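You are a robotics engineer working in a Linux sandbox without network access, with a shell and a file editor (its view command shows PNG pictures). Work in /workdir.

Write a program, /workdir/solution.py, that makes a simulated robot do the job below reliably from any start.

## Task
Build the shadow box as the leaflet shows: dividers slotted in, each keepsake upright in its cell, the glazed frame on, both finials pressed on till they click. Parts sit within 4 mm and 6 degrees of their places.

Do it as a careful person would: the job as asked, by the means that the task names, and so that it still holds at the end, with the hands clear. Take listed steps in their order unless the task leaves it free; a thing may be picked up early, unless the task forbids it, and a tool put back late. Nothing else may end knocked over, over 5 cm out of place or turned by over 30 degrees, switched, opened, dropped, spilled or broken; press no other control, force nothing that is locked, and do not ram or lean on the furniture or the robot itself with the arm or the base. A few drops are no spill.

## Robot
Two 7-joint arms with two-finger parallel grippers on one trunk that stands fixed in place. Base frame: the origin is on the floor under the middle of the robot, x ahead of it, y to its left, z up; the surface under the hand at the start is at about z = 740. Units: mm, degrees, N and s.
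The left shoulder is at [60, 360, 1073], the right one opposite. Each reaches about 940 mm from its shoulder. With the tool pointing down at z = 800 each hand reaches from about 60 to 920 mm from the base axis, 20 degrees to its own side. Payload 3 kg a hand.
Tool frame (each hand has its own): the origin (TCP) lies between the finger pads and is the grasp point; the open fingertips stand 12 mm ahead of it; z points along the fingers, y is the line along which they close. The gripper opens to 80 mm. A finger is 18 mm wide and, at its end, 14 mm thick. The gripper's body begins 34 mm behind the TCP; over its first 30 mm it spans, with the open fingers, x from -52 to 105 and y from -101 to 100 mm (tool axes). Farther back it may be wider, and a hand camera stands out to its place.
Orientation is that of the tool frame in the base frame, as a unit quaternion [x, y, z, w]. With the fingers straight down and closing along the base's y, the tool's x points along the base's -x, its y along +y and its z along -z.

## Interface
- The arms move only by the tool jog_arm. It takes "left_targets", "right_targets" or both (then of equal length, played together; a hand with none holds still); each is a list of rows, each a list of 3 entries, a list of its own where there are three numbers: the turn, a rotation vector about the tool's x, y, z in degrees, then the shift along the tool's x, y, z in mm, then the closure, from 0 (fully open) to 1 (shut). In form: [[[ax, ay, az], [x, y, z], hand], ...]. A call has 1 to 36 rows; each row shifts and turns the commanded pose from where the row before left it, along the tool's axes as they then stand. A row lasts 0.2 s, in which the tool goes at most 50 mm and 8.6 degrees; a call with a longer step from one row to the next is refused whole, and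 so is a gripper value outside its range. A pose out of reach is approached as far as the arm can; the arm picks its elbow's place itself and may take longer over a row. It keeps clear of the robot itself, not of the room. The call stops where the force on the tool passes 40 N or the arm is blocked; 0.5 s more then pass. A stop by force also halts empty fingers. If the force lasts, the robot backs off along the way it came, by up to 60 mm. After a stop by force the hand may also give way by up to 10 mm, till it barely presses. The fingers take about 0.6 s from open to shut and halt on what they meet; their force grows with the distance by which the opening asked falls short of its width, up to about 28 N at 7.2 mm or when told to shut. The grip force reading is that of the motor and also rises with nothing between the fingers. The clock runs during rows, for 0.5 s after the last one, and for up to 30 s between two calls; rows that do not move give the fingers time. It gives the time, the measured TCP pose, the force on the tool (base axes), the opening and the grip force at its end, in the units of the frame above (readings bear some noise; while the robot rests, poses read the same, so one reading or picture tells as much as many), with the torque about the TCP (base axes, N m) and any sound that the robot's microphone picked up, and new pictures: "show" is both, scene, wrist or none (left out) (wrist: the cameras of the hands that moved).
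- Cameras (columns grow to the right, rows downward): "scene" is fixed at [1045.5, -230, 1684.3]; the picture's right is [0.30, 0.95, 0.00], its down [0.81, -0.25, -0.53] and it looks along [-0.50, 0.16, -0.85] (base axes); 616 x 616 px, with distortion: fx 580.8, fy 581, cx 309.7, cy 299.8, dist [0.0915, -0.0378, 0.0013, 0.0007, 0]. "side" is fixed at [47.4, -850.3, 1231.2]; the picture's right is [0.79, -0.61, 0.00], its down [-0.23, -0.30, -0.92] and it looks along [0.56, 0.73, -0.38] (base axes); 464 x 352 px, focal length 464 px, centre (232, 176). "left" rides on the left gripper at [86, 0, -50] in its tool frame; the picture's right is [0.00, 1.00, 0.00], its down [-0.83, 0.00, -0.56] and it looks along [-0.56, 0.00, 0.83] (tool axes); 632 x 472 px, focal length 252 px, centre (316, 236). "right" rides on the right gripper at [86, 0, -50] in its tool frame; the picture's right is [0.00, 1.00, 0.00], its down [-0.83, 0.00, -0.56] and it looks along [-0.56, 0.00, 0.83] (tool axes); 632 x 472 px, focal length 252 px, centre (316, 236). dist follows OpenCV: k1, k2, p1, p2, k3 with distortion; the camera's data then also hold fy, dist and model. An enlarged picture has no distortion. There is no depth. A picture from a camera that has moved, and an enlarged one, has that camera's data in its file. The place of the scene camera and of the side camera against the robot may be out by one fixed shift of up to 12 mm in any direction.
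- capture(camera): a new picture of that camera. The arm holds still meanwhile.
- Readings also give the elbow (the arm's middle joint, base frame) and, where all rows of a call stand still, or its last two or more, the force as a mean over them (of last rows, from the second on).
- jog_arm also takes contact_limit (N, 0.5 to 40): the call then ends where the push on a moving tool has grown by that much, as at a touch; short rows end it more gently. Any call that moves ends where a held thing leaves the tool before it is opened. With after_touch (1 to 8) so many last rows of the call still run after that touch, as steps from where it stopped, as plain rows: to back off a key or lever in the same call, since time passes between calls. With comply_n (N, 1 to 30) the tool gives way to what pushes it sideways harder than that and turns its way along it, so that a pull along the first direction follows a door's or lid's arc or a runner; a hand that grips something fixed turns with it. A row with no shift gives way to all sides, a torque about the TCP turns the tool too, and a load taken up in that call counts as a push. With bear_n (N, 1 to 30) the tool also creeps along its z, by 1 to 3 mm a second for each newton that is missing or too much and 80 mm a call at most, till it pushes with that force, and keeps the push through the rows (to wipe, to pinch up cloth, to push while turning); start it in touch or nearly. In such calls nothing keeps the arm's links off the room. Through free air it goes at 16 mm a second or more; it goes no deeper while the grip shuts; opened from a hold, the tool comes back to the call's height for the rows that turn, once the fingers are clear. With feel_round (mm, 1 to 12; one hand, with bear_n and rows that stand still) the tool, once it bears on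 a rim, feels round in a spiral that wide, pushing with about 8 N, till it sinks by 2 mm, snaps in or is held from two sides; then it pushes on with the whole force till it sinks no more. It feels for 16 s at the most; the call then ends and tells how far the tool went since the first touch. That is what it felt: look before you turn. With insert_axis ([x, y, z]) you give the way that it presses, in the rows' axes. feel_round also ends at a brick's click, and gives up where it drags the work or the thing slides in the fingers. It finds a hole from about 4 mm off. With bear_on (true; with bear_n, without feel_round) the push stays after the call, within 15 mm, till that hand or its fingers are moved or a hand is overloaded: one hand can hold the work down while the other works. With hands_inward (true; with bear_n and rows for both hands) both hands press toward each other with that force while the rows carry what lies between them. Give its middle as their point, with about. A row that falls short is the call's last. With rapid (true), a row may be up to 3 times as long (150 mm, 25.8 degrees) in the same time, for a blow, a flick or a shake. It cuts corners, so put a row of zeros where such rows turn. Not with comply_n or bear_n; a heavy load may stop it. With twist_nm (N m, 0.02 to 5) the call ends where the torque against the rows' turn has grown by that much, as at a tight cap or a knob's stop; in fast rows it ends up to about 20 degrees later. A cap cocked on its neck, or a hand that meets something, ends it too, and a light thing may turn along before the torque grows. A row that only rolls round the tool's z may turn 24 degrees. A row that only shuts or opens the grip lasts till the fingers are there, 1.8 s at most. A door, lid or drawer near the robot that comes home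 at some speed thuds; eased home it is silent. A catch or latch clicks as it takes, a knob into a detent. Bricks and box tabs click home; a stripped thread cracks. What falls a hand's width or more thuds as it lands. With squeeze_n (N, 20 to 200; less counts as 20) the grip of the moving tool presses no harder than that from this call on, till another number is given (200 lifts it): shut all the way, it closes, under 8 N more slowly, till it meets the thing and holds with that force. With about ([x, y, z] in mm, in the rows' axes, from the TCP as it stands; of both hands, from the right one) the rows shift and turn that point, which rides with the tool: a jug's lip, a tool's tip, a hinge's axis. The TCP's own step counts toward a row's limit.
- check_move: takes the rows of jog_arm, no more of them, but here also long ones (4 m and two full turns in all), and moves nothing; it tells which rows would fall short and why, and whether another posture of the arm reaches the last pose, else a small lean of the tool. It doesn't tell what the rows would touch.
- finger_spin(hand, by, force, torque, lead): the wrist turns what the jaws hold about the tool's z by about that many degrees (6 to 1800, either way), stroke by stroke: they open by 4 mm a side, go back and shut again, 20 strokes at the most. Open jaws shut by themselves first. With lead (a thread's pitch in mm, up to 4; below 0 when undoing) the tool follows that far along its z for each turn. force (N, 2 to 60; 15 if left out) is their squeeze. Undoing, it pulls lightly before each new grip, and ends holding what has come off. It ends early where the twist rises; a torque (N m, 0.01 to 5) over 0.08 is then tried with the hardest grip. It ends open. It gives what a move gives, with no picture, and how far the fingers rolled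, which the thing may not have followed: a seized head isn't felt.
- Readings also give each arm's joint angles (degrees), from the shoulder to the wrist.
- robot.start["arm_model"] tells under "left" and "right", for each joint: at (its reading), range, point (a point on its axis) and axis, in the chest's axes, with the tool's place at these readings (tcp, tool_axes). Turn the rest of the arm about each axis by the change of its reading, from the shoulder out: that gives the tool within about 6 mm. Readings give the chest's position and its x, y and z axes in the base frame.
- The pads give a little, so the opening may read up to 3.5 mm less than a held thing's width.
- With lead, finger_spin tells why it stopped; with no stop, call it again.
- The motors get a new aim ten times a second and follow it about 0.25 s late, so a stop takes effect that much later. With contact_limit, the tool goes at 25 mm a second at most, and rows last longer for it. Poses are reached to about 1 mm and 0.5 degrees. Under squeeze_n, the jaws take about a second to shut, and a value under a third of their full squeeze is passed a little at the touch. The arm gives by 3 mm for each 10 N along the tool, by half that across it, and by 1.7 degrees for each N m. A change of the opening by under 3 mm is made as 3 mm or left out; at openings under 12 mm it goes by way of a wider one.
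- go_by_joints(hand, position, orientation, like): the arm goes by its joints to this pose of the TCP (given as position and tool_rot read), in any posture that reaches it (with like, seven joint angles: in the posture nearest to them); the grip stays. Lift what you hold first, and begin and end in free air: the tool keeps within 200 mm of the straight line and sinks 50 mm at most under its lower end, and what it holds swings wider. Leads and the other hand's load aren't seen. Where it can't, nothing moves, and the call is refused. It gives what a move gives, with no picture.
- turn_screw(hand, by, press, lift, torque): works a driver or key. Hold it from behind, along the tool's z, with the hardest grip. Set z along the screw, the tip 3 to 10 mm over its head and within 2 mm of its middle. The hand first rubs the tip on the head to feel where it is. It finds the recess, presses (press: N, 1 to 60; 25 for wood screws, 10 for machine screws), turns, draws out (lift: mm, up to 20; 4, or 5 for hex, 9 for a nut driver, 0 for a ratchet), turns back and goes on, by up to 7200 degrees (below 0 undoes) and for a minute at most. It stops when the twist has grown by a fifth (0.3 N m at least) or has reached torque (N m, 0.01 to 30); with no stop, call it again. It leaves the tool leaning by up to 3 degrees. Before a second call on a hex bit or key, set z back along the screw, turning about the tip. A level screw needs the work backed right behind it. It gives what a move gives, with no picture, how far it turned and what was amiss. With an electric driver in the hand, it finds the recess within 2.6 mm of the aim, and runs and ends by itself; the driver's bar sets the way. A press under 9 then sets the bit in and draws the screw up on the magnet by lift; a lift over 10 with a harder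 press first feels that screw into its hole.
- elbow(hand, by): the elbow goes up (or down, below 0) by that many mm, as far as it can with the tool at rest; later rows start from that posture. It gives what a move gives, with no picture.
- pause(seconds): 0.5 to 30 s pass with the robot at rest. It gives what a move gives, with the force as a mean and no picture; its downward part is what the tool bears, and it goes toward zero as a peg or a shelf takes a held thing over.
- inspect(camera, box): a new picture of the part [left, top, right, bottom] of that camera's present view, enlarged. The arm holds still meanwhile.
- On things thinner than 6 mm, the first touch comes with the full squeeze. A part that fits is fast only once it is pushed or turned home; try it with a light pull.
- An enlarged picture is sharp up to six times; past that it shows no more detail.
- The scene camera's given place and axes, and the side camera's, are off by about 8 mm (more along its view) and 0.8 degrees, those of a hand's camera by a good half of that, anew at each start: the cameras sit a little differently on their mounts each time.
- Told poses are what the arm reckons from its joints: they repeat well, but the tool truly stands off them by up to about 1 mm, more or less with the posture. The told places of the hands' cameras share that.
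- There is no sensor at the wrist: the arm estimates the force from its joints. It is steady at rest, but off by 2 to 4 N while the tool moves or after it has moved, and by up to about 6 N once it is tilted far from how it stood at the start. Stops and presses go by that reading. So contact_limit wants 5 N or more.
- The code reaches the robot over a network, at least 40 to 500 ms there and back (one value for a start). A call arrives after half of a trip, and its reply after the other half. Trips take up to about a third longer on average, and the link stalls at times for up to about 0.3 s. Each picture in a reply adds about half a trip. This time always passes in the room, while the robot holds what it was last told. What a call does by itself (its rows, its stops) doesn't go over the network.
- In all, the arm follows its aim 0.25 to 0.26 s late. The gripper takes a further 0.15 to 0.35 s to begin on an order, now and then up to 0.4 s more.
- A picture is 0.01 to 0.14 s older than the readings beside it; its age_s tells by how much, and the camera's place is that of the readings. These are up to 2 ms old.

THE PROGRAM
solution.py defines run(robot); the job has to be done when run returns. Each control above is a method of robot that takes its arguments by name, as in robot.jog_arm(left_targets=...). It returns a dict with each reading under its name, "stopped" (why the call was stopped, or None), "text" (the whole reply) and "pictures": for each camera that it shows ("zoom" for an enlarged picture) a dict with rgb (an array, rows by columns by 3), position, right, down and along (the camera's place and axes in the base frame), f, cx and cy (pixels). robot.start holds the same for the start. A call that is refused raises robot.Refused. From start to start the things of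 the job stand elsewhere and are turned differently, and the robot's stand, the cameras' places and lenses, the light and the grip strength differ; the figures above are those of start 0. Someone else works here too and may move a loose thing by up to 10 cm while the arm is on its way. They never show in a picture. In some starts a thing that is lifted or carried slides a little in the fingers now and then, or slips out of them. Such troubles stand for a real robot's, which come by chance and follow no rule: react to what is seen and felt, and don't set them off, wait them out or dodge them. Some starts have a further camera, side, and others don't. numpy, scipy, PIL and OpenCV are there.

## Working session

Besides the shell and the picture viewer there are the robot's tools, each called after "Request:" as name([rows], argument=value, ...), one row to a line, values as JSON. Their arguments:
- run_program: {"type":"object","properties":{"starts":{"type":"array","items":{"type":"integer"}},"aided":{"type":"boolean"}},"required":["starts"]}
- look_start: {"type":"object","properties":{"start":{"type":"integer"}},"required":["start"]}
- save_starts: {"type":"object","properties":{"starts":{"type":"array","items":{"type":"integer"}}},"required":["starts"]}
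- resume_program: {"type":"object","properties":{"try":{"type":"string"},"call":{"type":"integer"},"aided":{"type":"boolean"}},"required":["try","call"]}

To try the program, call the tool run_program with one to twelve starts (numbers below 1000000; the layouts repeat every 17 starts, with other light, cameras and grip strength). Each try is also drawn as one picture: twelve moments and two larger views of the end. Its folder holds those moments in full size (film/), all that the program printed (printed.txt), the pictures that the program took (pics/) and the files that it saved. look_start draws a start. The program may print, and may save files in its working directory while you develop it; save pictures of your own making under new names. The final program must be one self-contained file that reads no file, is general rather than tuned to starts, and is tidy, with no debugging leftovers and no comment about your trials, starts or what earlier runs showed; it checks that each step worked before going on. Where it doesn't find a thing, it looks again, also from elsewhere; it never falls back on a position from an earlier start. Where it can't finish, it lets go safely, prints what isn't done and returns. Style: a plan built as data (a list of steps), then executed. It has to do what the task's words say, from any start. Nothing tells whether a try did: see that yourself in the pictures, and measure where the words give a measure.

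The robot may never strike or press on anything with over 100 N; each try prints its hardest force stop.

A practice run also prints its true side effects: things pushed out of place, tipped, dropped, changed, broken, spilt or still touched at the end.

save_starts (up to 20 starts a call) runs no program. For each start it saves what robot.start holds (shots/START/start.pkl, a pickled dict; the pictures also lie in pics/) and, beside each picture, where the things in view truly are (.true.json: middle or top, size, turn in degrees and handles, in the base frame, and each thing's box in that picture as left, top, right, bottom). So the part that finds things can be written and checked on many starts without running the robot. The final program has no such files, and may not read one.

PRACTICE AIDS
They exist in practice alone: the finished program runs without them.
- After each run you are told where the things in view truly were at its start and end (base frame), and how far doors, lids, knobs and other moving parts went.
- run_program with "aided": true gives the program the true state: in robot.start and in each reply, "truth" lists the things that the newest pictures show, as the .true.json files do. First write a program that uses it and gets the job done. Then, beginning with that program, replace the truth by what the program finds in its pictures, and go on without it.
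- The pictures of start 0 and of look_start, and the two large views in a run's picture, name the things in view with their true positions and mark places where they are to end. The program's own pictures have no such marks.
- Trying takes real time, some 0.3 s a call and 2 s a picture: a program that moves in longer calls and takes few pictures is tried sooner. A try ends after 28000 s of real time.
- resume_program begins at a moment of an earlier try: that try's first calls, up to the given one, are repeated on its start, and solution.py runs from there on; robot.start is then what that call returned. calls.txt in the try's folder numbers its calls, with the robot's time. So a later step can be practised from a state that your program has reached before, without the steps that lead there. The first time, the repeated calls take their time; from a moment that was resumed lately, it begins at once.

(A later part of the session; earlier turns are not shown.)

```bash
cd /workdir; cat src/p2*; cat src/p3*
```

```text
# ---------------------------------------------------------------- the things

TABLE_Z, MAT_Z, RACK_Z = 740.0, 748.0, 753.0
FLOOR, GLASS = 6.0, 2.6     # over the undersides of the case and of the frame
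FINGERTIP = 12.0    # ahead of the TCP


@dataclass(frozen=True)
class Paint:
    """A colour: hue, chroma and log2 brightness against the surroundings, each with its spread."""

    hue: tuple
    chroma: tuple
    light: tuple

    def misfit(self, colours):
        along, across, light = np.moveaxis(colours @ turn(Z * self.hue[0]), -1, 0)
        return (((along - self.chroma[0]) / self.chroma[1]) ** 2 + (across / self.width) ** 2
                + ((light - self.light[0]) / self.light[1]) ** 2)

    @property
    def width(self):
        return 0.02 + max(self.chroma) * math.radians(self.hue[1])

    def match(self, colours):
        return ramp(self.misfit(colours), 12, 4)

    def density(self, colours):
        return (1 + self.misfit(colours) / 10) ** -6.5 / (15 * self.width * self.chroma[1] * self.light[1])


GREEN = Paint((134, 6), (0.43, 0.11), (-0.4, 0.5))
LEAF = Paint((86, 5), (0.37, 0.07), (0.0, 0.5))
BLUE = Paint((223, 5), (0.52, 0.12), (0.1, 0.5))
PURPLE = Paint((272, 4), (0.46, 0.1), (0.15, 0.45))
PINK = Paint((347, 7), (0.44, 0.11), (0.4, 0.5))
ORANGE = Paint((22, 2), (0.72, 0.07), (0.6, 0.45))
RED = Paint((2, 3), (0.63, 0.07), (-0.2, 0.6))
TAN = Paint((28, 2), (0.45, 0.07), (0.3, 0.5))
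BROWN = Paint((25, 4), (0.35, 0.09), (-0.4, 0.4))
GOLD = Paint((38, 3), (0.70, 0.09), (0.0, 0.7))
EGG = Paint((198, 5), (0.21, 0.04), (0.7, 0.45))
WHITE = Paint((10, 25), (0.055, 0.05), (0.8, 0.25))
CREAM = Paint((27, 8), (0.14, 0.04), (0.3, 0.45))
SILVER = Paint((25, 15), (0.05, 0.08), (-0.4, 0.4))
BLACK = Paint((10, 15), (0.05, 0.06), (-1.8, 0.45))
BLACKER_THAN_SHADE = Paint((10, 15), (0.06, 0.07), (-2.0, 0.3))
TEAL = Paint((181, 5), (0.44, 0.09), (-0.1, 0.6))
YELLOW = Paint((39, 2), (0.72, 0.06), (0.1, 0.6))
GILT = Paint((38, 2), (0.61, 0.06), (0.2, 0.6))
GREY = Paint((30, 45), (-0.04, 0.09), (0.0, 0.7))
DARK = Paint((0, 45), (0.04, 0.1), (-1.8, 0.45))


@dataclass(frozen=True)
class Grip:
    """A way to hold a thing: the tool's pose in the thing's axes, and the opening that it reads."""

    pose: Pose
    width: float
    cost: float = 0
    improvised: bool = False    # it suits the thing only as that lies now, and its width is a guess


def strung(corner_points):
    """Points close together along the lines from each of these to the next."""
    ends = np.array(corner_points, float)
    return np.vstack([ends[:1], *(np.linspace(a, b, math.ceil(np.linalg.norm(a - b) / 2) + 1)[1:]
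                                  for a, b in zip(ends, ends[1:]))])


@dataclass(eq=False)
class Round:
    """A kind of thing turned about its upright axis; its origin is the middle of its foot."""

    name: str
    hold: tuple         # height of the fingertips, and the opening there, when held from above
    waist: tuple        # height and opening at the part by which it is held when it lies
    marks: list         # (paint, radius, height) of discs that tell it from afar
    layers: list        # (paint, outline as (radius, height) pairs) of convex layers, lowest first
    catches = ()

    def __post_init__(self):
        self.paints, outlines = zip(*self.layers)
        self.pieces = [(number, self.rings(outline)) for number, outline in enumerate(outlines, 1)]
        self.points, self.solids = np.vstack([self.rings(strung(outline)) for outline in outlines]), []
        self.height, self.foot = self.points[:, 2].max(), outlines[0][0][0]
        self.middle = Z * self.height / 2
        self.radius = np.linalg.norm(self.points - self.middle, axis=1).max()
        self.turns = [Pose.level(0, 0, 0, yaw) for yaw in range(0, 360, 18)]
        sidesteps = (0, 3.5, -3.5) if self.foot < 9 else (0,)     # the fingers are wider than such a thing
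        self.grips = sorted((self.grip(self.hold[0] + 3 + abs(lean) / 12, self.hold[1], lean, 3,
                                       abs(lean) / 3 + abs(aside) / 2, aside)
                             for lean in range(-40, 41, 8) for aside in sidesteps), key=lambda grip: grip.cost)
        self.turning_grips = [self.grip(*self.waist, side * lean, depth, 3 * (6 - depth))
                              for depth in (6, 3) for lean in range(30, 180, 8) for side in SIDES]
        hull = cv2.convexHull(np.vstack([*outlines, [(0, 0), (0, self.height)]]).astype(np.float32))[:, 0]
        sides = [end - start for start, end in zip(hull, np.roll(hull, -1, 0)) if start[0] + end[0] > 0]
        self.rests = [abs(heading(side)) for side in sides if np.linalg.norm(side) > 3.9]   # tilts at which it can lie
        # Upside down, it goes from one hand to another that faces it and closes crosswise.
        crosswise = Grip(Pose.level(0, 0, 0, 90) @ self.grips[0].pose, self.hold[1])
        self.relays = [(self.grip(*self.waist, lean, 4), crosswise) for lean in (180, 162, -162)]
        self.offers = [turn(X * side * 90) @ turn(Z * yaw) for side in SIDES for yaw in (90, -90)]

    @staticmethod
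    def rings(outline):
        return np.vstack([CIRCLE * radius + Z * height for radius, height in outline])

    @staticmethod
    def grip(height, width, lean, depth, cost=0, aside=0):
        R = pointing_down(0, lean)
        return Grip(Pose(X * aside + Z * height - R[:, 2] * (FINGERTIP - depth), R), width, cost)

    def lying(self, middle, axis):
        """The pose that puts its middle there and its upright axis along `axis`."""
        R = turn(Z * heading(axis)) @ turn(Y * angle_between(axis, Z))
        return Pose(middle - R @ self.middle, R)


@dataclass(eq=False)
class Box:
    """A kind of rectangular thing; its origin is the middle of its underside, x its long way."""

    name: str
    paint: Paint
    tint: tuple             # weights of red, green and blue by which it stands out
    outside: tuple          # half length, half width and the two heights of the edges that show
    inside: tuple = None    # the same for its hollow
    studs: tuple = ()       # tops of what sticks out of it
    grips: tuple = ()
    catches = relays = offers = ()

    def __post_init__(self):
        self.half, self.height = np.array(self.outside[:2]), self.outside[3]
        self.middle = Z * self.height / 2
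        self.turns = [Pose(), Pose.level(0, 0, 0, 180)]
        (x, y), heights = self.half, (0, self.height)
        self.hull = corners(x * SIDES, y * SIDES, heights)
        self.solids, self.paints, self.radius = [self.hull], [self.paint], np.hypot(x, y) + 1
        if self.inside:
            self.solids = [corners(side * np.array(xs), side * np.array(ys), heights) for side in SIDES
                           for xs, ys in (((-x, x), (self.inside[1], y)), ((self.inside[0], x), (-y, y)))]
        self.pieces = [(1, solid) for solid in self.solids]
        self.tumbles = [0 * Z, *(axis * side * 20 for axis in (X, Y) for side in SIDES)]
        rims = [strung(solid[[1, 3, 7, 5, 1]]) for solid in self.solids]
        self.points = np.vstack([*rims, *(CIRCLE * 3 + stud for stud in self.studs), self.hull])


class Divider(Box):
    """A strip on edge, with two notches that open to its top or its foot."""

    def __init__(self, name, paint, tint, half_length, notch, open_at, catches):
        super().__init__(name, paint, tint, (half_length, 2, 0, 27))
        self.catches = catches      # heights over its seat at which it enters slots
        self.flat = Box(name, paint, tint, (half_length, 13.5, 0, 4))
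        self.crest = Box(name, paint, tint, (half_length, 2, 27, 27))
        self.tumbles = [X * roll for roll in range(0, 180, 36)]
        teeth = (notch + 2.5, half_length), (2.5 - notch, notch - 2.5), (-half_length, -notch - 2.5)
        self.pieces = [(1, corners(xs, (-2, 2), (13.5, open_at))) for xs in teeth]
        self.pieces.append((1, corners(half_length * SIDES, (-2, 2), (13.5, 27 - open_at))))
        self.grips = sorted((self.by_faces(x, yaw, lean) for x in (0, 16, -16, 56, -56) for yaw in (0, 180)
                             for lean in (0, 10, -10, 20, -20)), key=lambda grip: grip.cost)
        # Lying flat, it is taken by its edges at one end, and the other hand takes the other end.
        self.relays = [(self.by_edges(x, side * (90 + askew), depth), self.by_faces(x - 130, 0, 0))
                       for x in (74, 60) for side in SIDES for askew in (0, 15, -15, 30, -30) for depth in (1, 3, 6)]
        self.offers = [turn(Z * yaw) @ turn(X * roll) for yaw in (90, -90) for roll in (45, -45)]

    @staticmethod
    def by_faces(x, yaw, lean):
        return Grip(Pose((x, 0, 25), pointing_down(yaw, lean)), 3.5, abs(x) / 6 + abs(lean) / 2)

    def by_edges(self, x, roll, depth):
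        R = turn(X * roll) @ pointing_down(180)
        askew = math.radians(abs(abs(roll) - 90))
        beyond = depth + 13.5 * math.sin(askew)
        pose = Pose(self.middle + X * x + R[:, 2] * (beyond - FINGERTIP), R)
        return Grip(pose, 27 * math.cos(askew) + 4 * math.sin(askew) - 1, 30 * askew + 6 / depth + (74 - x) / 7)


FRAME_GRIPS = [Grip(Pose((x, y, 16.8), pointing_down(yaw + flip)), 15.6, cost)
               for x, y, yaw, cost in ((0, 91, 0, 0), (103, 0, 90, 12)) for flip in (0, 180)]
RING = np.array([0, 105.5, 4])

MAT = Box('mat', GREY, (-1, 0, 1), (420, 170, 8, 8))
RACK = Box('rack', BROWN, (1, 0, -1), (65, 70, 0, 16))
CASE = Box('case', DARK, (-0.33, -0.33, -0.33), (108.6, 96.65, 0.5, 34), (96.7, 84.8, 6.7, 33.8),
           studs=((-103, 0, 53), (103, 0, 53), RING))
FRAME = Box('glazed frame', GILT, (0.5, 0.5, -1), (110.7, 98.7, 11.6, 11.6), (95, 83, 11.6, 11.6), grips=FRAME_GRIPS)
LONG_DIVIDER = Divider('long divider', TEAL, (-1, 0.5, 0.5), 100, 33, 27, catches=(28,))
SHORT_DIVIDER = Divider('short divider', YELLOW, (0.3, 0.7, -1), 88, 29, 0, catches=(28, 11.5))

BOTTLE = Round('ink bottle', (17.5, 13.5), (7, 26), [(GREEN, 12, 12)],
               [(GREEN, [(13.3, 0), (13.5, 13.5), (7, 17)]), (GREEN, [(7.3, 17), (7, 25)])])
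WATCH = Round('watch face', (5, 34.8), (5, 34.8), [(WHITE, 16, 11)],
              [(SILVER, [(17.8, 0), (18, 9), (17, 11)]), (WHITE, [(16.3, 11)])])
REEL = Round('cotton reel', (18, 26.8), (12.5, 26.8), [(RED, 13, 4), (TAN, 13, 25)],
             [(TAN, [(14, 0), (14, 3)]), (RED, [(12.7, 3), (12.7, 22)]), (TAN, [(14, 22), (14, 25)])])
THIMBLE = Round('thimble', (10, 17.8), (9, 19), [(BLUE, 10, 10)], [(BLUE, [(10.5, 0), (9, 16), (5, 22)])])
ROSE = Round('rose', (9, 32.2), (9, 32.2), [(PINK, 15, 12)],
             [(LEAF, [(13, 0), (13, 3)]), (PINK, [(8, 3), (17, 10), (16, 14), (10, 17.5)])])
TOADSTOOL = Round('toadstool', (11, 31.2), (14, 31.2), [(ORANGE, 15, 17)],
                  [(CREAM, [(13, 0), (11.5, 3)]), (CREAM, [(7, 3), (7, 11)]),
                   (ORANGE, [(7, 11), (15.5, 12), (16.5, 16), (13, 22.5), (6, 26)])])
NEST = Round('nest', (15, 14.6), (8, 36.6), [(EGG, 7, 19), (BROWN, 18, 10)],
             [(BROWN, [(15, 0), (19, 5), (18.5, 12.5)]), (EGG, [(8, 14), (8, 20), (4, 24)])])
KNOB = Round('china knob', (11, 28.5), (13.5, 28.5), [(PURPLE, 14, 15)],
             [(GOLD, [(11, 0), (11, 2), (6, 3)]), (GOLD, [(6, 3), (6, 9)]),
              (PURPLE, [(6, 9), (15, 10), (15, 17.5), (8, 22), (4, 23)])])
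COG = Round('cog', (6, 14.8), (2, 35.6), [(GOLD, 16, 5)],
            [(GOLD, [(17.5, 0), (17.5, 4)]), (GOLD, [(7.5, 4), (7.5, 12)]), (GOLD, [(4, 12)])])
FINIAL = Round('finial', (3.5, 14), (5, 14), [(BLACKER_THAN_SHADE, 7, 7), (BLACK, 7, 7)],
               [(BLACK, [(7.5, 0), (7.5, 8), (6, 13), (2, 17)])])


# ---------------------------------------------------------------- the plan


@dataclass(frozen=True)
class Step:
    """One step of the leaflet. The place is in the case's axes: x from peg to peg, y to the ring."""

    action: str
    kind: object
    x: float
    y: float
    z: float
    yaw: float = 0

    @property
    def place(self):
        return Pose.level(self.x, self.y, self.z, self.yaw)

    def __str__(self):
        return f"{self.action.replace('_', ' ')} the {self.kind.name} at ({self.x}, {self.y})"


PLAN = [
    Step('slot_in', LONG_DIVIDER, 0, 29, 6),
    Step('slot_in', LONG_DIVIDER, 0, -29, 6),
    Step('slot_in', SHORT_DIVIDER, 33, 0, 6, 90),
    Step('slot_in', SHORT_DIVIDER, -33, 0, 6, 90),
    Step('stand_in', BOTTLE, 66, 58, 6),
    Step('stand_in', WATCH, 0, 58, 6),
    Step('stand_in', REEL, -66, 58, 6),
    Step('stand_in', THIMBLE, 66, 0, 6),
    Step('stand_in', ROSE, 0, 0, 6),
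    Step('stand_in', TOADSTOOL, -66, 0, 6),
    Step('stand_in', NEST, 66, -58, 6),
    Step('stand_in', KNOB, 0, -58, 6),
    Step('stand_in', COG, -66, -58, 6),
    Step('lay_on', FRAME, 0, 0, 34),
    Step('press_on', FINIAL, 103, 0, 46.5),
    Step('press_on', FINIAL, -103, 0, 46.5),
]


# ---------------------------------------------------------------- pictures


def ramp(values, zero, one):
    return np.clip((values - zero) / (one - zero), 0, 1)


def fill_hull(image, pixels, value):
    hull = cv2.convexHull(np.clip(pixels * 16, -1e6, 1e6).round().astype(np.int32))
    cv2.fillConvexPoly(image, hull, value, shift=4)


class View:
    """A picture of a hand's camera, together with where that hand stood."""

    def __init__(self, picture, arm):
        self.arm, self.tool, self.opening, self.load = arm, arm.measured, arm.opening, arm.load_hulls()
        u, _, v = np.linalg.svd(np.stack([picture[k] for k in ('right', 'down', 'along')], 1))
        self.told, self.joint_axes = Pose(picture['position'], u @ v), arm.joint_axes()
        self.f = picture['f']
        self.centre = np.array([picture['cx'], picture['cy']]) - 0.5
        self.raw = cv2.GaussianBlur(picture['rgb'].astype(np.float32), (0, 0), 0.7)
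        self.size = np.array(self.raw.shape[1::-1])

    def corrected(self, mount, zeros):
        """The camera's pose if it sits so on the hand, and errors of the joints' zeros skew the hand so."""
        skew = turn(zeros @ self.joint_axes)
        return Pose(self.tool.p - skew @ self.tool.p, skew) @ self.told @ mount

    @property
    def camera(self):
        return self.corrected(self.arm.mount, self.arm.zeros)

    @property
    def rgb(self):
        """The picture with the mat's colour made grey; what is overexposed stays white."""
        return np.minimum(self.raw * self.arm.white_balance, 255 * self.arm.white_balance.min())

    def project(self, points, camera=None):
        seen = (camera or self.camera).inverse(points)
        return seen[..., :2] / np.maximum(seen[..., 2:], 1.0) * self.f + self.centre

    def sample(self, image, pixels):
        """The image's values at these pixels; NaN outside it."""
        rows = pixels.reshape(len(pixels), -1, 2).astype(np.float32)
        values = cv2.remap(image.astype(np.float32), rows, None, cv2.INTER_LINEAR, borderValue=(np.nan,) * 4)
        return values.reshape(pixels.shape[:-1] + image.shape[2:])

    def clear_of(self, hulls=()):
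        """1 where neither the gripper nor one of these convex bodies is in the way, else NaN."""
        clear = np.ones(self.raw.shape[:2], np.float32)
        inner = self.opening / 2 - 1
        fingers = [[*corners((-10, 10), (side * inner, side * (inner + 17)), (-6, 13)),
                    *corners((-13, 13), (side * (inner + 8), side * (inner + 52)), (-36,))]
                   for side in (-1, 1)]
        palm = corners((-52, 24), (-101, 101), (-34, -40))
        for hull in [*map(self.tool, fingers), self.tool(palm), *self.load, *hulls]:
            if self.camera.inverse(hull)[:, 2].max() > 1:
                fill_hull(clear, self.project(hull), np.nan)
        return clear

    def colours(self, distance):
        """Each pixel's chroma (two numbers) and log2 brightness against the 40 mm or so round it."""
        rgb = self.rgb
        top = rgb.max(2)
        shrink = min(1.0, distance / self.f / 4)
        small = cv2.resize(np.minimum(top, 255), None, fx=shrink, fy=shrink, interpolation=cv2.INTER_AREA)
        around = cv2.resize(cv2.medianBlur(small.astype(np.uint8), 21).astype(np.float32), tuple(self.size))
        hue = np.radians(cv2.cvtColor(rgb, cv2.COLOR_RGB2HSV)[..., 0])
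        chroma = (top - rgb.min(2)) / (top + 8)
        return np.dstack([chroma * np.cos(hue), chroma * np.sin(hue), np.log2((top + 4) / (around + 4))])


# ---------------------------------------------------------------- straight-edged things


def box_edges(kind, eye):
    """The edges that bound a box and its hollow as seen from `eye`: (start, end, outward)."""
    edges = []
    for shape, sense in ((kind.outside, 1), (kind.inside, -1)):
        if not shape:
            continue
        half, low, high = np.array([*shape[:2], 0]), shape[2], shape[3]
        facing = {(axis, side): eye[axis] * side > half[axis] for axis in (0, 1) for side in SIDES}
        for (axis, side), faces_eye in facing.items():
            out, along = np.eye(3)[axis] * side, np.eye(3)[1 - axis] * half * 0.87
            middle = out * half + Z * (low if faces_eye == (sense > 0) else high)
            edges.append((middle - along, middle + along, out * sense))
        for x, y in itertools.product(SIDES, SIDES):
            if sense > 0 and high - low > 20 and facing[0, x] != facing[1, y]:
                corner = half * (x, y, 0)
                edges.append((corner + Z * (low + 3), corner + Z * (high - 3), np.array([x, y, 0])))
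    return edges


class EdgePoints:
    """Points of a model's edges, each with the pixel where a view shows that edge.
    With `place`, the model is built into the thing whose pose is given."""

    def __init__(self, view, kind, pose, reach, place=Pose()):
        edges = box_edges(kind, (pose @ place).inverse(view.camera.p))
        start, end, outward = (np.array(part)[:, None] for part in zip(*edges))
        start, end, outward = place(start), place(end), outward @ place.R.T
        points = start + (end - start) * np.linspace(0, 1, 30)[:, None]
        pixels = view.project(pose(points))
        along = view.project(pose(points + (end - start) * 1e-3)) - pixels
        normals = along[..., ::-1] * (-1, 1) / (np.linalg.norm(along, axis=2, keepdims=True) + 1e-9)
        normals *= np.sign(((view.project(pose(points + outward)) - pixels) * normals).sum(2))[..., None]
        scale = view.f / np.linalg.norm(pose(points) - view.camera.p, axis=2)
        steps = np.linspace(-1, 1, 41) * np.maximum(reach * scale, 2.5)[..., None]
        rays = pixels[:, :, None] + normals[:, :, None] * steps[..., None]
        width = np.maximum(steps[..., 1:2, None] - steps[..., :1, None], 0.75) * normals[:, :, None]
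        image = view.rgb * view.clear_of()[..., None]
        before, after = view.sample(image, rays - width), view.sample(image, rays + width)
        change = np.nan_to_num(before - after)
        fall = change @ kind.tint if reach > 2 else np.linalg.norm(change, axis=3) / 1.7
        light = np.nan_to_num(before + after).mean(3) / 2
        contrast = fall / (light + 25)
        votes = uniform_filter1d(np.minimum(contrast, 0.6), 9 if reach > 2 else 3, axis=1)
        best = np.clip(votes.argmax(2), 1, 39)[..., None]
        near = np.abs(np.arange(41) - best) * (steps[..., 1:2] - steps[..., :1]) <= 1.6
        weights = (np.maximum(fall, 0) * light) ** 2 * near + 1e-9
        offsets = (weights * steps).sum(2) / weights.sum(2)
        self.visible = np.isfinite(view.sample(image, pixels)[..., 0])
        found = self.visible & (np.take_along_axis(contrast, best, 2)[..., 0] > 0.025)
        self.view, self.points, self.normals = view, points[found], normals[found]
        self.pixels = (pixels + normals * offsets[..., None])[found]
        self.scale = scale[found]

    def errors(self, pose, camera=None):
        """By how many mm each point misses its edge."""
        gap = self.view.project(pose(self.points), camera) - self.pixels
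        return (gap * self.normals).sum(1) / self.scale


def least_squares(errors, start, leeway, tolerance):
    """Robust Gauss-Newton; `leeway` is how far each number is expected to lie from zero."""
    x, leeway = np.array(start, float), np.array(leeway, float)
    for _ in range(5):
        r = errors(x)
        J = np.stack([(errors(x + step) - r) / 1e-3 for step in np.eye(len(x)) * 1e-3], 1)
        weighted = J.T / (1 + (r / tolerance) ** 2) ** 2 / 8
        x -= np.linalg.solve(weighted @ J + np.diag(leeway ** -2), weighted @ r + x / leeway ** 2)
    return x


def narrowing(reach):
    return [r for r in (36, 22, 14, 9, 5, 3) if r <= reach] + [1.8, 1.2, 1.2]


def agreement(found, errors):
    """The share of the visible edge points that lie where the model has them."""
    return (np.abs(errors) < 0.6).sum() / max(sum(f.visible.sum() for f in found), 30)


def best_fit(fits):
    return max(fits, key=lambda fit: fit[1])


def fit_edges(kind, pose, views, reach, leeway=(20, 20, 0.01, 0.01, 0.01, 10), guides=()):
    """The pose near this one that lays the kind's edges on those in the views, and how well.
    Guides are (kind, place) of things built into it, which keep the first steps from going astray."""
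    change = np.zeros(6)
    for span in narrowing(reach):
        models = [(kind, Pose()), *(guides if span > 2 else ())]
        found = [EdgePoints(view, model, pose.nudged(change), span, place) for view in views for model, place in models]

        def errors(x):
            return np.concatenate([f.errors(pose.nudged(x)) for f in found])

        change = least_squares(errors, change, leeway, span / 2.5)
    return pose.nudged(change), agreement(found, errors(change))


def calibrate(arm, case, views):
    """From views of the empty case: its pose, how well that fits, the camera's mount and the joints' zeros."""
    def unpack(numbers):
        return case.at_height(MAT_Z).nudged(numbers[:6]), Pose().nudged(numbers[6:12]), numbers[12:]

    def errors(numbers):
        pose, mount, zeros = unpack(numbers)
        return np.concatenate([f.errors(pose, f.view.corrected(mount, zeros)) for f in found])

    x = np.zeros(19)
    for span in [36, *narrowing(36)]:
        guess, arm.mount, arm.zeros = unpack(x)
        found = [EdgePoints(view, CASE, guess, span) for view in views]
        leeway = [30, 30, 0.5, 0.01, 0.01, 10] + [4, 4, 8, 0.5, 0.5, 0.5] + [0.5 if span < 20 else 0.01] * 7
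        x = least_squares(errors, x, leeway, span / 2.5)
    pose, mount, zeros = unpack(x)
    return pose, agreement(found, errors(x)), mount, zeros
```

```bash
cd /workdir; cat src/p4*; cat src/p5*; cat src/p6*
```

```text
# ---------------------------------------------------------------- silhouettes


class Patch:
    """The part of a view round a thing, with each pixel's odds for each of its paints."""

    LOW, BIN, BINS = np.array([-1, -1, -3]), np.array([0.025, 0.025, 0.12]), (80, 80, 42)

    def __init__(self, view, kind, pose, reach, hulls):
        middle = pose(kind.middle)
        distance = np.linalg.norm(middle - view.camera.p)
        outline = view.project(middle + (kind.radius + reach + 6) * SPHERE)
        outline = np.clip(outline, -0.1 * view.size, 1.1 * view.size)
        self.size = 140 if isinstance(kind, Round) else 300
        self.origin, self.zoom = outline.min(0), self.size / np.maximum(np.ptp(outline, axis=0), 20)
        pixels = np.dstack(np.meshgrid(*[np.arange(self.size)] * 2)) / self.zoom + self.origin
        colours = view.sample(view.colours(distance) * view.clear_of(hulls)[..., None], pixels)
        self.seen, self.colours = np.isfinite(colours[..., 0]), np.nan_to_num(colours)
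        bins = np.clip((self.colours - self.LOW) / self.BIN, 0, np.array(self.BINS) - 1).astype(int)
        self.bins = np.ravel_multi_index(np.moveaxis(bins, 2, 0), self.BINS)
        steps = [np.linalg.norm(np.diff(colours * (3, 3, 1), axis=axis), axis=2) for axis in (0, 1)]
        steps = [np.nan_to_num(step) for step in steps]
        self.edges = [60 * np.clip(step - gaussian_filter(step, 3), 0, 0.1) for step in steps]
        self.view, self.camera, self.kind = view, view.camera, kind
        self.per_mm = view.f / distance * math.sqrt(self.zoom.prod())
        self.learn(pose, reach)

    def labels(self, pose):
        """For each pixel, the number of the thing's paint that it would show, else 0."""
        image = np.zeros((self.size, self.size), np.uint8)
        eye_height = (self.camera.p - pose.p) @ pose.R[:, 2]
        for number, points in sorted(self.kind.pieces, key=lambda piece: -abs(piece[1][:, 2].mean() - eye_height)):
            fill_hull(image, (self.view.project(pose(points), self.camera) - self.origin) * self.zoom, number)
        return image

    def density(self, where):
        counts = np.bincount(self.bins[where & self.seen], minlength=math.prod(self.BINS))
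        smooth = gaussian_filter(counts.reshape(self.BINS).astype(np.float32), 1.0, truncate=3)
        return smooth.ravel()[self.bins] / (counts.sum() + 30) / self.BIN.prod()

    def learn(self, pose, doubt):
        """Learn the colours round the thing and, once its pose is in little doubt, on it."""
        labels = self.labels(pose)
        away = cv2.distanceTransform((labels == 0).astype(np.uint8), cv2.DIST_L2, 3) / self.per_mm
        ground = self.density((away > doubt) & (away < doubt + 8)) + 0.3
        odds = [np.zeros(labels.shape)]
        for number, paint in enumerate(self.kind.paints, 1):
            density = paint.density(self.colours)
            if doubt < 2:
                core = cv2.erode((labels == number).astype(np.uint8), np.ones((5, 5))) > 0
                density = 0.3 * density + 0.7 * self.density(core)
            odds.append(np.clip(np.log((density + 0.3) / ground), -3, 3) * self.seen)
        self.odds = np.stack(odds).astype(np.float32)

    def evidence(self, pose):
        """The summed log odds, by area in mm^2, for the thing being at this pose."""
        labels = self.labels(pose)
        outline = sum(edge[np.diff(labels, axis=axis) != 0].sum() for axis, edge in enumerate(self.edges))
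        return (np.take_along_axis(self.odds, labels[None], 0).sum() + outline) / self.per_mm ** 2

    def likeness(self, pose):
        """The mean log odds where the thing would show; 0 if too little of it is in view."""
        labels = self.labels(pose)
        shown = max(((labels > 0) & self.seen).sum(), 0.5 * (self.kind.radius * self.per_mm) ** 2)
        return np.take_along_axis(self.odds, labels[None], 0).sum() / shown


def evidence(patches, pose):
    return sum(patch.evidence(pose) for patch in patches)


def climb(patches, pose, steps):
    """The best pose nearby; `steps` are first steps along x, y, z and about its own axes, 0 for none."""
    steps, kind = np.array(steps, float), patches[0].kind
    free = (np.eye(6)[:len(steps)] * steps[:, None])[steps > 0]

    def moved(x):
        change = x @ free
        R = pose.R @ turn(change[3:])
        return Pose(pose(kind.middle) + change[:3] - R @ kind.middle, R)

    simplex = np.vstack([np.zeros(len(free)), np.eye(len(free))])
    best = minimize(lambda x: -evidence(patches, moved(x)), simplex[0], method='Nelder-Mead',
                    options={'initial_simplex': simplex, 'xatol': 0.04, 'fatol': np.inf, 'maxfev': 260})
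    return moved(best.x)


def fit_round(patches, pose, reach, leaning):
    """The pose of a round thing near this one, whichever way up it lies; upright in case of doubt.
    `leaning` gives the poses near a pose in which the ground would make it lean."""
    kind = patches[0].kind

    def merit(guess):
        total = evidence(patches, guess)
        return total - 0.08 * abs(total) * (guess.tilt > 60)

    pose = climb(patches, pose, (reach / 2, reach / 2, 2, 0, 0))
    overturned = [-Z, *(turn(axis * tilt) @ Z for axis in CIRCLE[::3] for tilt in (70, 115))]
    for doubt in (1.5, 0.75):
        middle = pose(kind.middle)
        guesses = sorted((kind.lying(middle, axis) for axis in overturned), key=merit)[-3:]
        guesses += [pose, kind.lying(middle, Z), *sorted(leaning(pose), key=merit)[-2:]]
        pose = max((climb(patches, guess, (1.5, 1.5, 1.5, 15, 15)) for guess in guesses), key=merit)
        for patch in patches:
            patch.learn(pose, doubt)
    return climb(patches, pose, (0.6, 0.6, 0.6, 4, 4))


def fit_fallen(patches, pose):
    """The pose of a box near this one, whether it stands, leans or lies."""
    kind = patches[0].kind

    def tumbled(guess, rotation):
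        return guess @ Pose(kind.middle, turn(rotation)) @ Pose(-kind.middle)

    def best(guesses, steps):
        return max((climb(patches, guess, steps) for guess in guesses), key=lambda fit: evidence(patches, fit))

    pose = best([pose], (10, 10, 10, 0, 4, 4))
    for doubt in (4, 1.5):
        pose = best((tumbled(pose, rotation) for rotation in kind.tumbles), (4, 4, 4, 15, 2, 2))
        for patch in patches:
            patch.learn(pose, doubt)
    either_way = [guess for guess in (pose, tumbled(pose, X * 180)) if guess.tilt < 140]
    return best(either_way, (1.5, 1.5, 1.5, 5, 0.7, 0.7))


# ---------------------------------------------------------------- searching the table


class Map:
    """Views laid onto a horizontal grid, to look for shapes by their true size and colour."""

    def __init__(self, views, low, high, step, hulls=()):
        self.step, self.views = step, views
        axes = [np.arange(a, b, step) for a, b in zip(low[:2], high[:2])]
        self.xy = np.stack(np.meshgrid(*axes, indexing='ij'), -1)
        self.colours = [view.colours(130) * view.clear_of(hulls)[..., None] for view in views]

    def at(self, heights):
        return np.dstack([self.xy, np.broadcast_to(heights, self.xy.shape[:2])])

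    def layers(self, paint, *heights):
        """For each view, how well each cell shows the paint at all these heights; NaN if unseen."""
        layers = []
        for view, colours in zip(self.views, self.colours):
            match, layer = paint.match(colours), 1.0
            for z in heights:
                points = self.at(z)
                steep = np.linalg.norm(points - view.camera.p, axis=2) < 1.9 * (view.camera.p[2] - z)
                layer = layer * np.where(steep, view.sample(match, view.project(points)), np.nan)
            layers.append(layer)
        return np.array(layers, np.float32)

    def stencil(self, radius, yaw=0.0):
        """The coordinates, in axes turned by yaw, of the cells round a point."""
        span = np.arange(-math.ceil(radius / self.step), math.ceil(radius / self.step) + 1) * self.step
        return np.stack(np.meshgrid(span, span, indexing='ij'), -1) @ turn(Z * yaw)[:2, :2]

    @staticmethod
    def means(layers, *shapes):
        """For each shape, the layers' mean under it at each cell."""
        count = np.isfinite(layers).sum(0)
        both = np.dstack([np.nansum(layers, 0) / np.maximum(count, 1), count > 0]).astype(np.float32)
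        for shape in shapes:
            sums = cv2.filter2D(both, -1, shape / np.float32(shape.sum()), borderType=cv2.BORDER_CONSTANT)
            yield sums[..., 0] / np.maximum(sums[..., 1], 0.8)

    def peaks(self, score, count):
        for _ in range(count):
            cell = np.unravel_index(score.argmax(), score.shape)
            yield cell
            score = np.where(np.linalg.norm(self.xy - self.xy[cell], axis=2) < 25, -1, score)

    def seek_round(self, kind, ground):
        """The likeliest places of a round thing, as (score, pose), given the ground's height at each cell."""
        scores = []
        for paint, radius, height in kind.marks:
            cells = self.stencil(radius + 16)
            distance = np.linalg.norm(cells, axis=2)
            ring = (distance > radius + 5) & (distance < radius + 16)
            sectors = (ring & (cells @ way[:2] > 0.87 * distance) for way in CIRCLE[::3])
            on, *beside = self.means(self.layers(paint, ground + height), distance <= radius, *sectors)
            scores.append(on - np.sort(beside, 0)[-3:].mean(0))
        score = (scores[0] + np.mean(scores, 0)) / 2
        return [(score[cell], Pose((*self.xy[cell], ground[cell]))) for cell in self.peaks(score, 10)]

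    def seek_box(self, kind, base, yaws=range(0, 180, 3)):
        """The likeliest places of a box, as (score, pose); a box looks the same turned half round."""
        heights = (10, 24) if isinstance(kind, Divider) else (kind.height,)
        layers = self.layers(kind.paint, *(base + height for height in heights))
        band = kind.half[0] - kind.inside[0] if kind.inside else np.inf
        scores = []
        for yaw in yaws:
            along, across = np.moveaxis(kind.half - np.abs(self.stencil(np.hypot(*kind.half) + 20, yaw)), 2, 0)
            depth = np.minimum(along, across)
            flanks = [np.abs(depth - band - 22) < 8]
            if kind is not CASE:    # its outer walls and its shadow are as dark as its rim
                flanks += [(np.abs(along + 10) < 5) & (across >= 0), (np.abs(across + 10) < 5) & (along >= 0)]
            on, *beside = self.means(layers, (depth >= 0) & (depth <= band), *(f for f in flanks if f.any()))
            scores.append(on - np.max(beside, 0))
        score, best = np.max(scores, 0), np.argmax(scores, 0)
        return [(score[cell], Pose.level(*self.xy[cell], base, yaws[best[cell]])) for cell in self.peaks(score, 3)]

    def seek_fallen(self, kind):
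        """The likeliest places of a divider or frame that may lie on the mat, the rack or the case."""
        heights = [MAT_Z + below for below in (0, RACK.height, CASE.height)]
        if isinstance(kind, Divider):
            found = self.seek_box(kind, RACK_Z) + [(score, pose @ Pose((0, 13.5, 2), turn(X * 90)))
                                                   for z in heights for score, pose in self.seek_box(kind.flat, z)]
        else:
            found = [candidate for z in heights for candidate in self.seek_box(kind, z)]
        return sorted(found, key=lambda candidate: -candidate[0])


# ---------------------------------------------------------------- the arms

SHOULDER = np.array([60.0, 360.0, 0.0])     # the left one, from the chest
UPPER_ARM, FOREARM, STRETCHED = 326.6, 392.7, 719.0
FLANGE = 207.0      # behind the TCP
PLAIN_POSTURE = [0, 5, 0, 120, 0, 55, 0]
OPEN = 80.0
AMONG_THINGS = 860.0    # the height below which a hand or its load may meet something


class Setback(Exception):
    """A step went wrong in a way that another attempt may mend."""


@dataclass
class Load:
    """What a hand holds: the thing, its pose in the tool's axes, and the tool and opening when taken."""

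    thing: object
    pose: Pose
    origin: Pose
    opening: float


class Arm:
    """One arm: where it is aimed, what it reads, what it holds and how its camera sits."""

    def __init__(self, robot, name):
        self.robot, self.name = robot, name
        self.side = 1 if name == 'left' else -1
        self.shoulder = robot.start['chest position'] + SHOULDER * (1, self.side, 1)
        self.model = robot.start['arm_model'][name]
        self.mount, self.zeros, self.white_balance = Pose(), np.zeros(7), np.ones(3, np.float32)
        self.load, self.clicks, self.stuck = None, 0, False
        self.read(robot.start)
        self.aim, self.width = self.measured, OPEN
        self.first_view = View(robot.start['pictures'][name], self)
        self.lens = self.measured.inverse @ self.first_view.told

    def read(self, reply):
        *axis, cosine = reply[f'{self.name}_tool_rot']
        angle = 2 * math.degrees(math.atan2(np.linalg.norm(axis), cosine))
        self.measured = Pose(reply[f'{self.name}_position'], turn(unit(axis) * angle))
        self.opening = reply[f'{self.name}_gripper_width']
        self.elbow, self.joints = np.array(reply[f'{self.name}_elbow']), reply[f'{self.name}_joint angles']
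        self.clicks += any(sound in str(reply.get('heard')) for sound in ('snap', 'click'))
        return reply

    def joint_axes(self):
        """The directions of the joints' axes as they now stand."""
        axes, R = [], np.eye(3)
        for axis, first, angle in zip(self.model['axis'], self.model['at'], self.joints):
            axes.append(R @ axis)
            R = R @ turn(unit(axis) * (angle - first))
        return np.array(axes)

    def holds(self):
        return self.load is not None and self.opening > max(self.load.opening - 3, self.load.opening / 2)

    def load_hulls(self):
        """The convex parts of what it holds, in the base frame."""
        if not self.load:
            return []
        kind = self.load.thing.kind
        return [(self.measured @ self.load.pose)(part) for part in kind.solids or [kind.points]]

    def attitude(self, pose):
        """The swing of the fingers from straight down, and the hand's yaw within its wrist's range."""
        tip = swing(-Z, pose.R[:, 2])
        yaw = Pose(R=turn(-tip) @ pose.R @ pointing_down()).yaw
        return np.array([*tip, wrapped(yaw, -80 * self.side)])

    def wrist(self, pose):
        """The way from the shoulder to the wrist."""
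        fingers = pose.R[:, 2]
        flange = pose.p - FLANGE * fingers - self.shoulder
        return flange - 88 * unit(flange - fingers * (flange @ fingers))

    def reaches(self, pose, margin=11):
        """Whether the pose lies within the arm's reach."""
        turned = abs(self.attitude(pose)[3] + 80 * self.side)
        return 228 < np.linalg.norm(self.wrist(pose)) < STRETCHED - margin and turned < 150

    def bend(self, pose):
        """By how much the fingers point below the forearm's line while the elbow is up."""
        wrist = self.wrist(pose)
        span = np.linalg.norm(wrist)
        cosine = min(1, (FOREARM ** 2 + span ** 2 - UPPER_ARM ** 2) / (2 * FOREARM * span))
        below = turn(unit(np.cross(Z, wrist)) * (math.degrees(math.acos(cosine)) + 102)) @ wrist
        return 90 - angle_between(pose.R[:, 2], below)

    def raise_elbow(self):
        """Bring back an elbow that has swung sideways, unless that would flip the wrist over."""
        swung = abs(self.joints[2]) > 35 or (self.elbow - self.shoulder)[1] * self.side > 45
        if swung and self.bend(self.aim) > 10:
            self.read(self.robot.elbow(hand=self.name, by=250))

    @property
    def wound_up(self):
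        """Whether a move has fallen short, or the shoulder or the wrist has turned half round."""
        return self.stuck or max(abs(self.joints[2]), abs(self.joints[4])) > 90

    def unwind(self):
        """Go by the joints from high over the table to a plain posture, if there is a way."""
        with contextlib.suppress(self.robot.Refused):
            self.read(self.robot.go_by_joints(hand=self.name, position=[600, 300 * self.side, 1000],
                                              orientation=[0, 1, 0, 0], like=PLAIN_POSTURE))
        self.aim, self.stuck = self.measured, False

    def rows(self, way, pace, spin, sink=8.0):
        """Rows that lead from the present aim through these poses; down among the things, they sink slowly."""
        rows, last = [], self.aim
        for goal in way:
            start, first, change = last, self.attitude(last), self.attitude(goal) - self.attitude(last)
            descent = min(start.p[2], AMONG_THINGS) - goal.p[2]
            count = math.ceil(max(np.linalg.norm(goal.p - start.p) / pace, np.linalg.norm(change) / spin,
                                  descent / sink, 0.01))
            for share in np.arange(1, count + 1) / count:
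                *tip, yaw = first + change * share
                pose = Pose(start.p + (goal.p - start.p) * share, turn(tip) @ pointing_down(yaw))
                step, last = last.inverse @ pose, pose
                rows.append([np.degrees(cv2.Rodrigues(step.R)[0].ravel()).tolist(), step.p.tolist(),
                             1 - float(self.width) / OPEN])
        return rows

    def can_follow(self, way):
        reply = self.robot.check_move(**{f'{self.name}_targets': self.rows(way, 400, 45, 400)})
        return f'{self.name} hand would fall short' not in reply

    def move(self, *way, pace=45.0, spin=8.0, rest=0, **options):
        """Go through these poses and stay for `rest` rows; gives the reason if the move ended early."""
        rows = self.rows([*way, *way[-1:] * rest], pace, spin)
        for first in range(0, len(rows), 36):
            reply = self.read(self.robot.jog_arm(**{f'{self.name}_targets': rows[first:first + 36]}, **options))
            stop = reply['stopped']
            if 'out of reach' in reply['text']:
                stop, self.stuck = f'the {self.name} hand fell short', True
            if stop:
                break
        self.aim = self.measured if stop or 'bear_n' in options else way[-1]
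        return stop

    def grip(self, width):
        self.width = width
        self.move(self.aim, rest=2)

    def look(self, points=None):
        """A view from the hand's camera, enlarged to these points if any are given."""
        if points is None:
            return View(self.robot.capture(camera=self.name)['pictures'][self.name], self)
        whole = self.first_view.size
        pixels = np.clip(self.first_view.project(points, self.measured @ self.lens @ self.mount), 0, whole)
        size = whole * np.clip((np.ptp(pixels, axis=0) / whole).max(), 1 / 6, 1)
        low = np.clip((pixels.min(0) + pixels.max(0) - size) / 2, 0, whole - size)
        box = [int(edge) for edge in (*low, *(low + size))]
        return View(self.robot.inspect(camera=self.name, box=box)['pictures']['zoom'], self)
```

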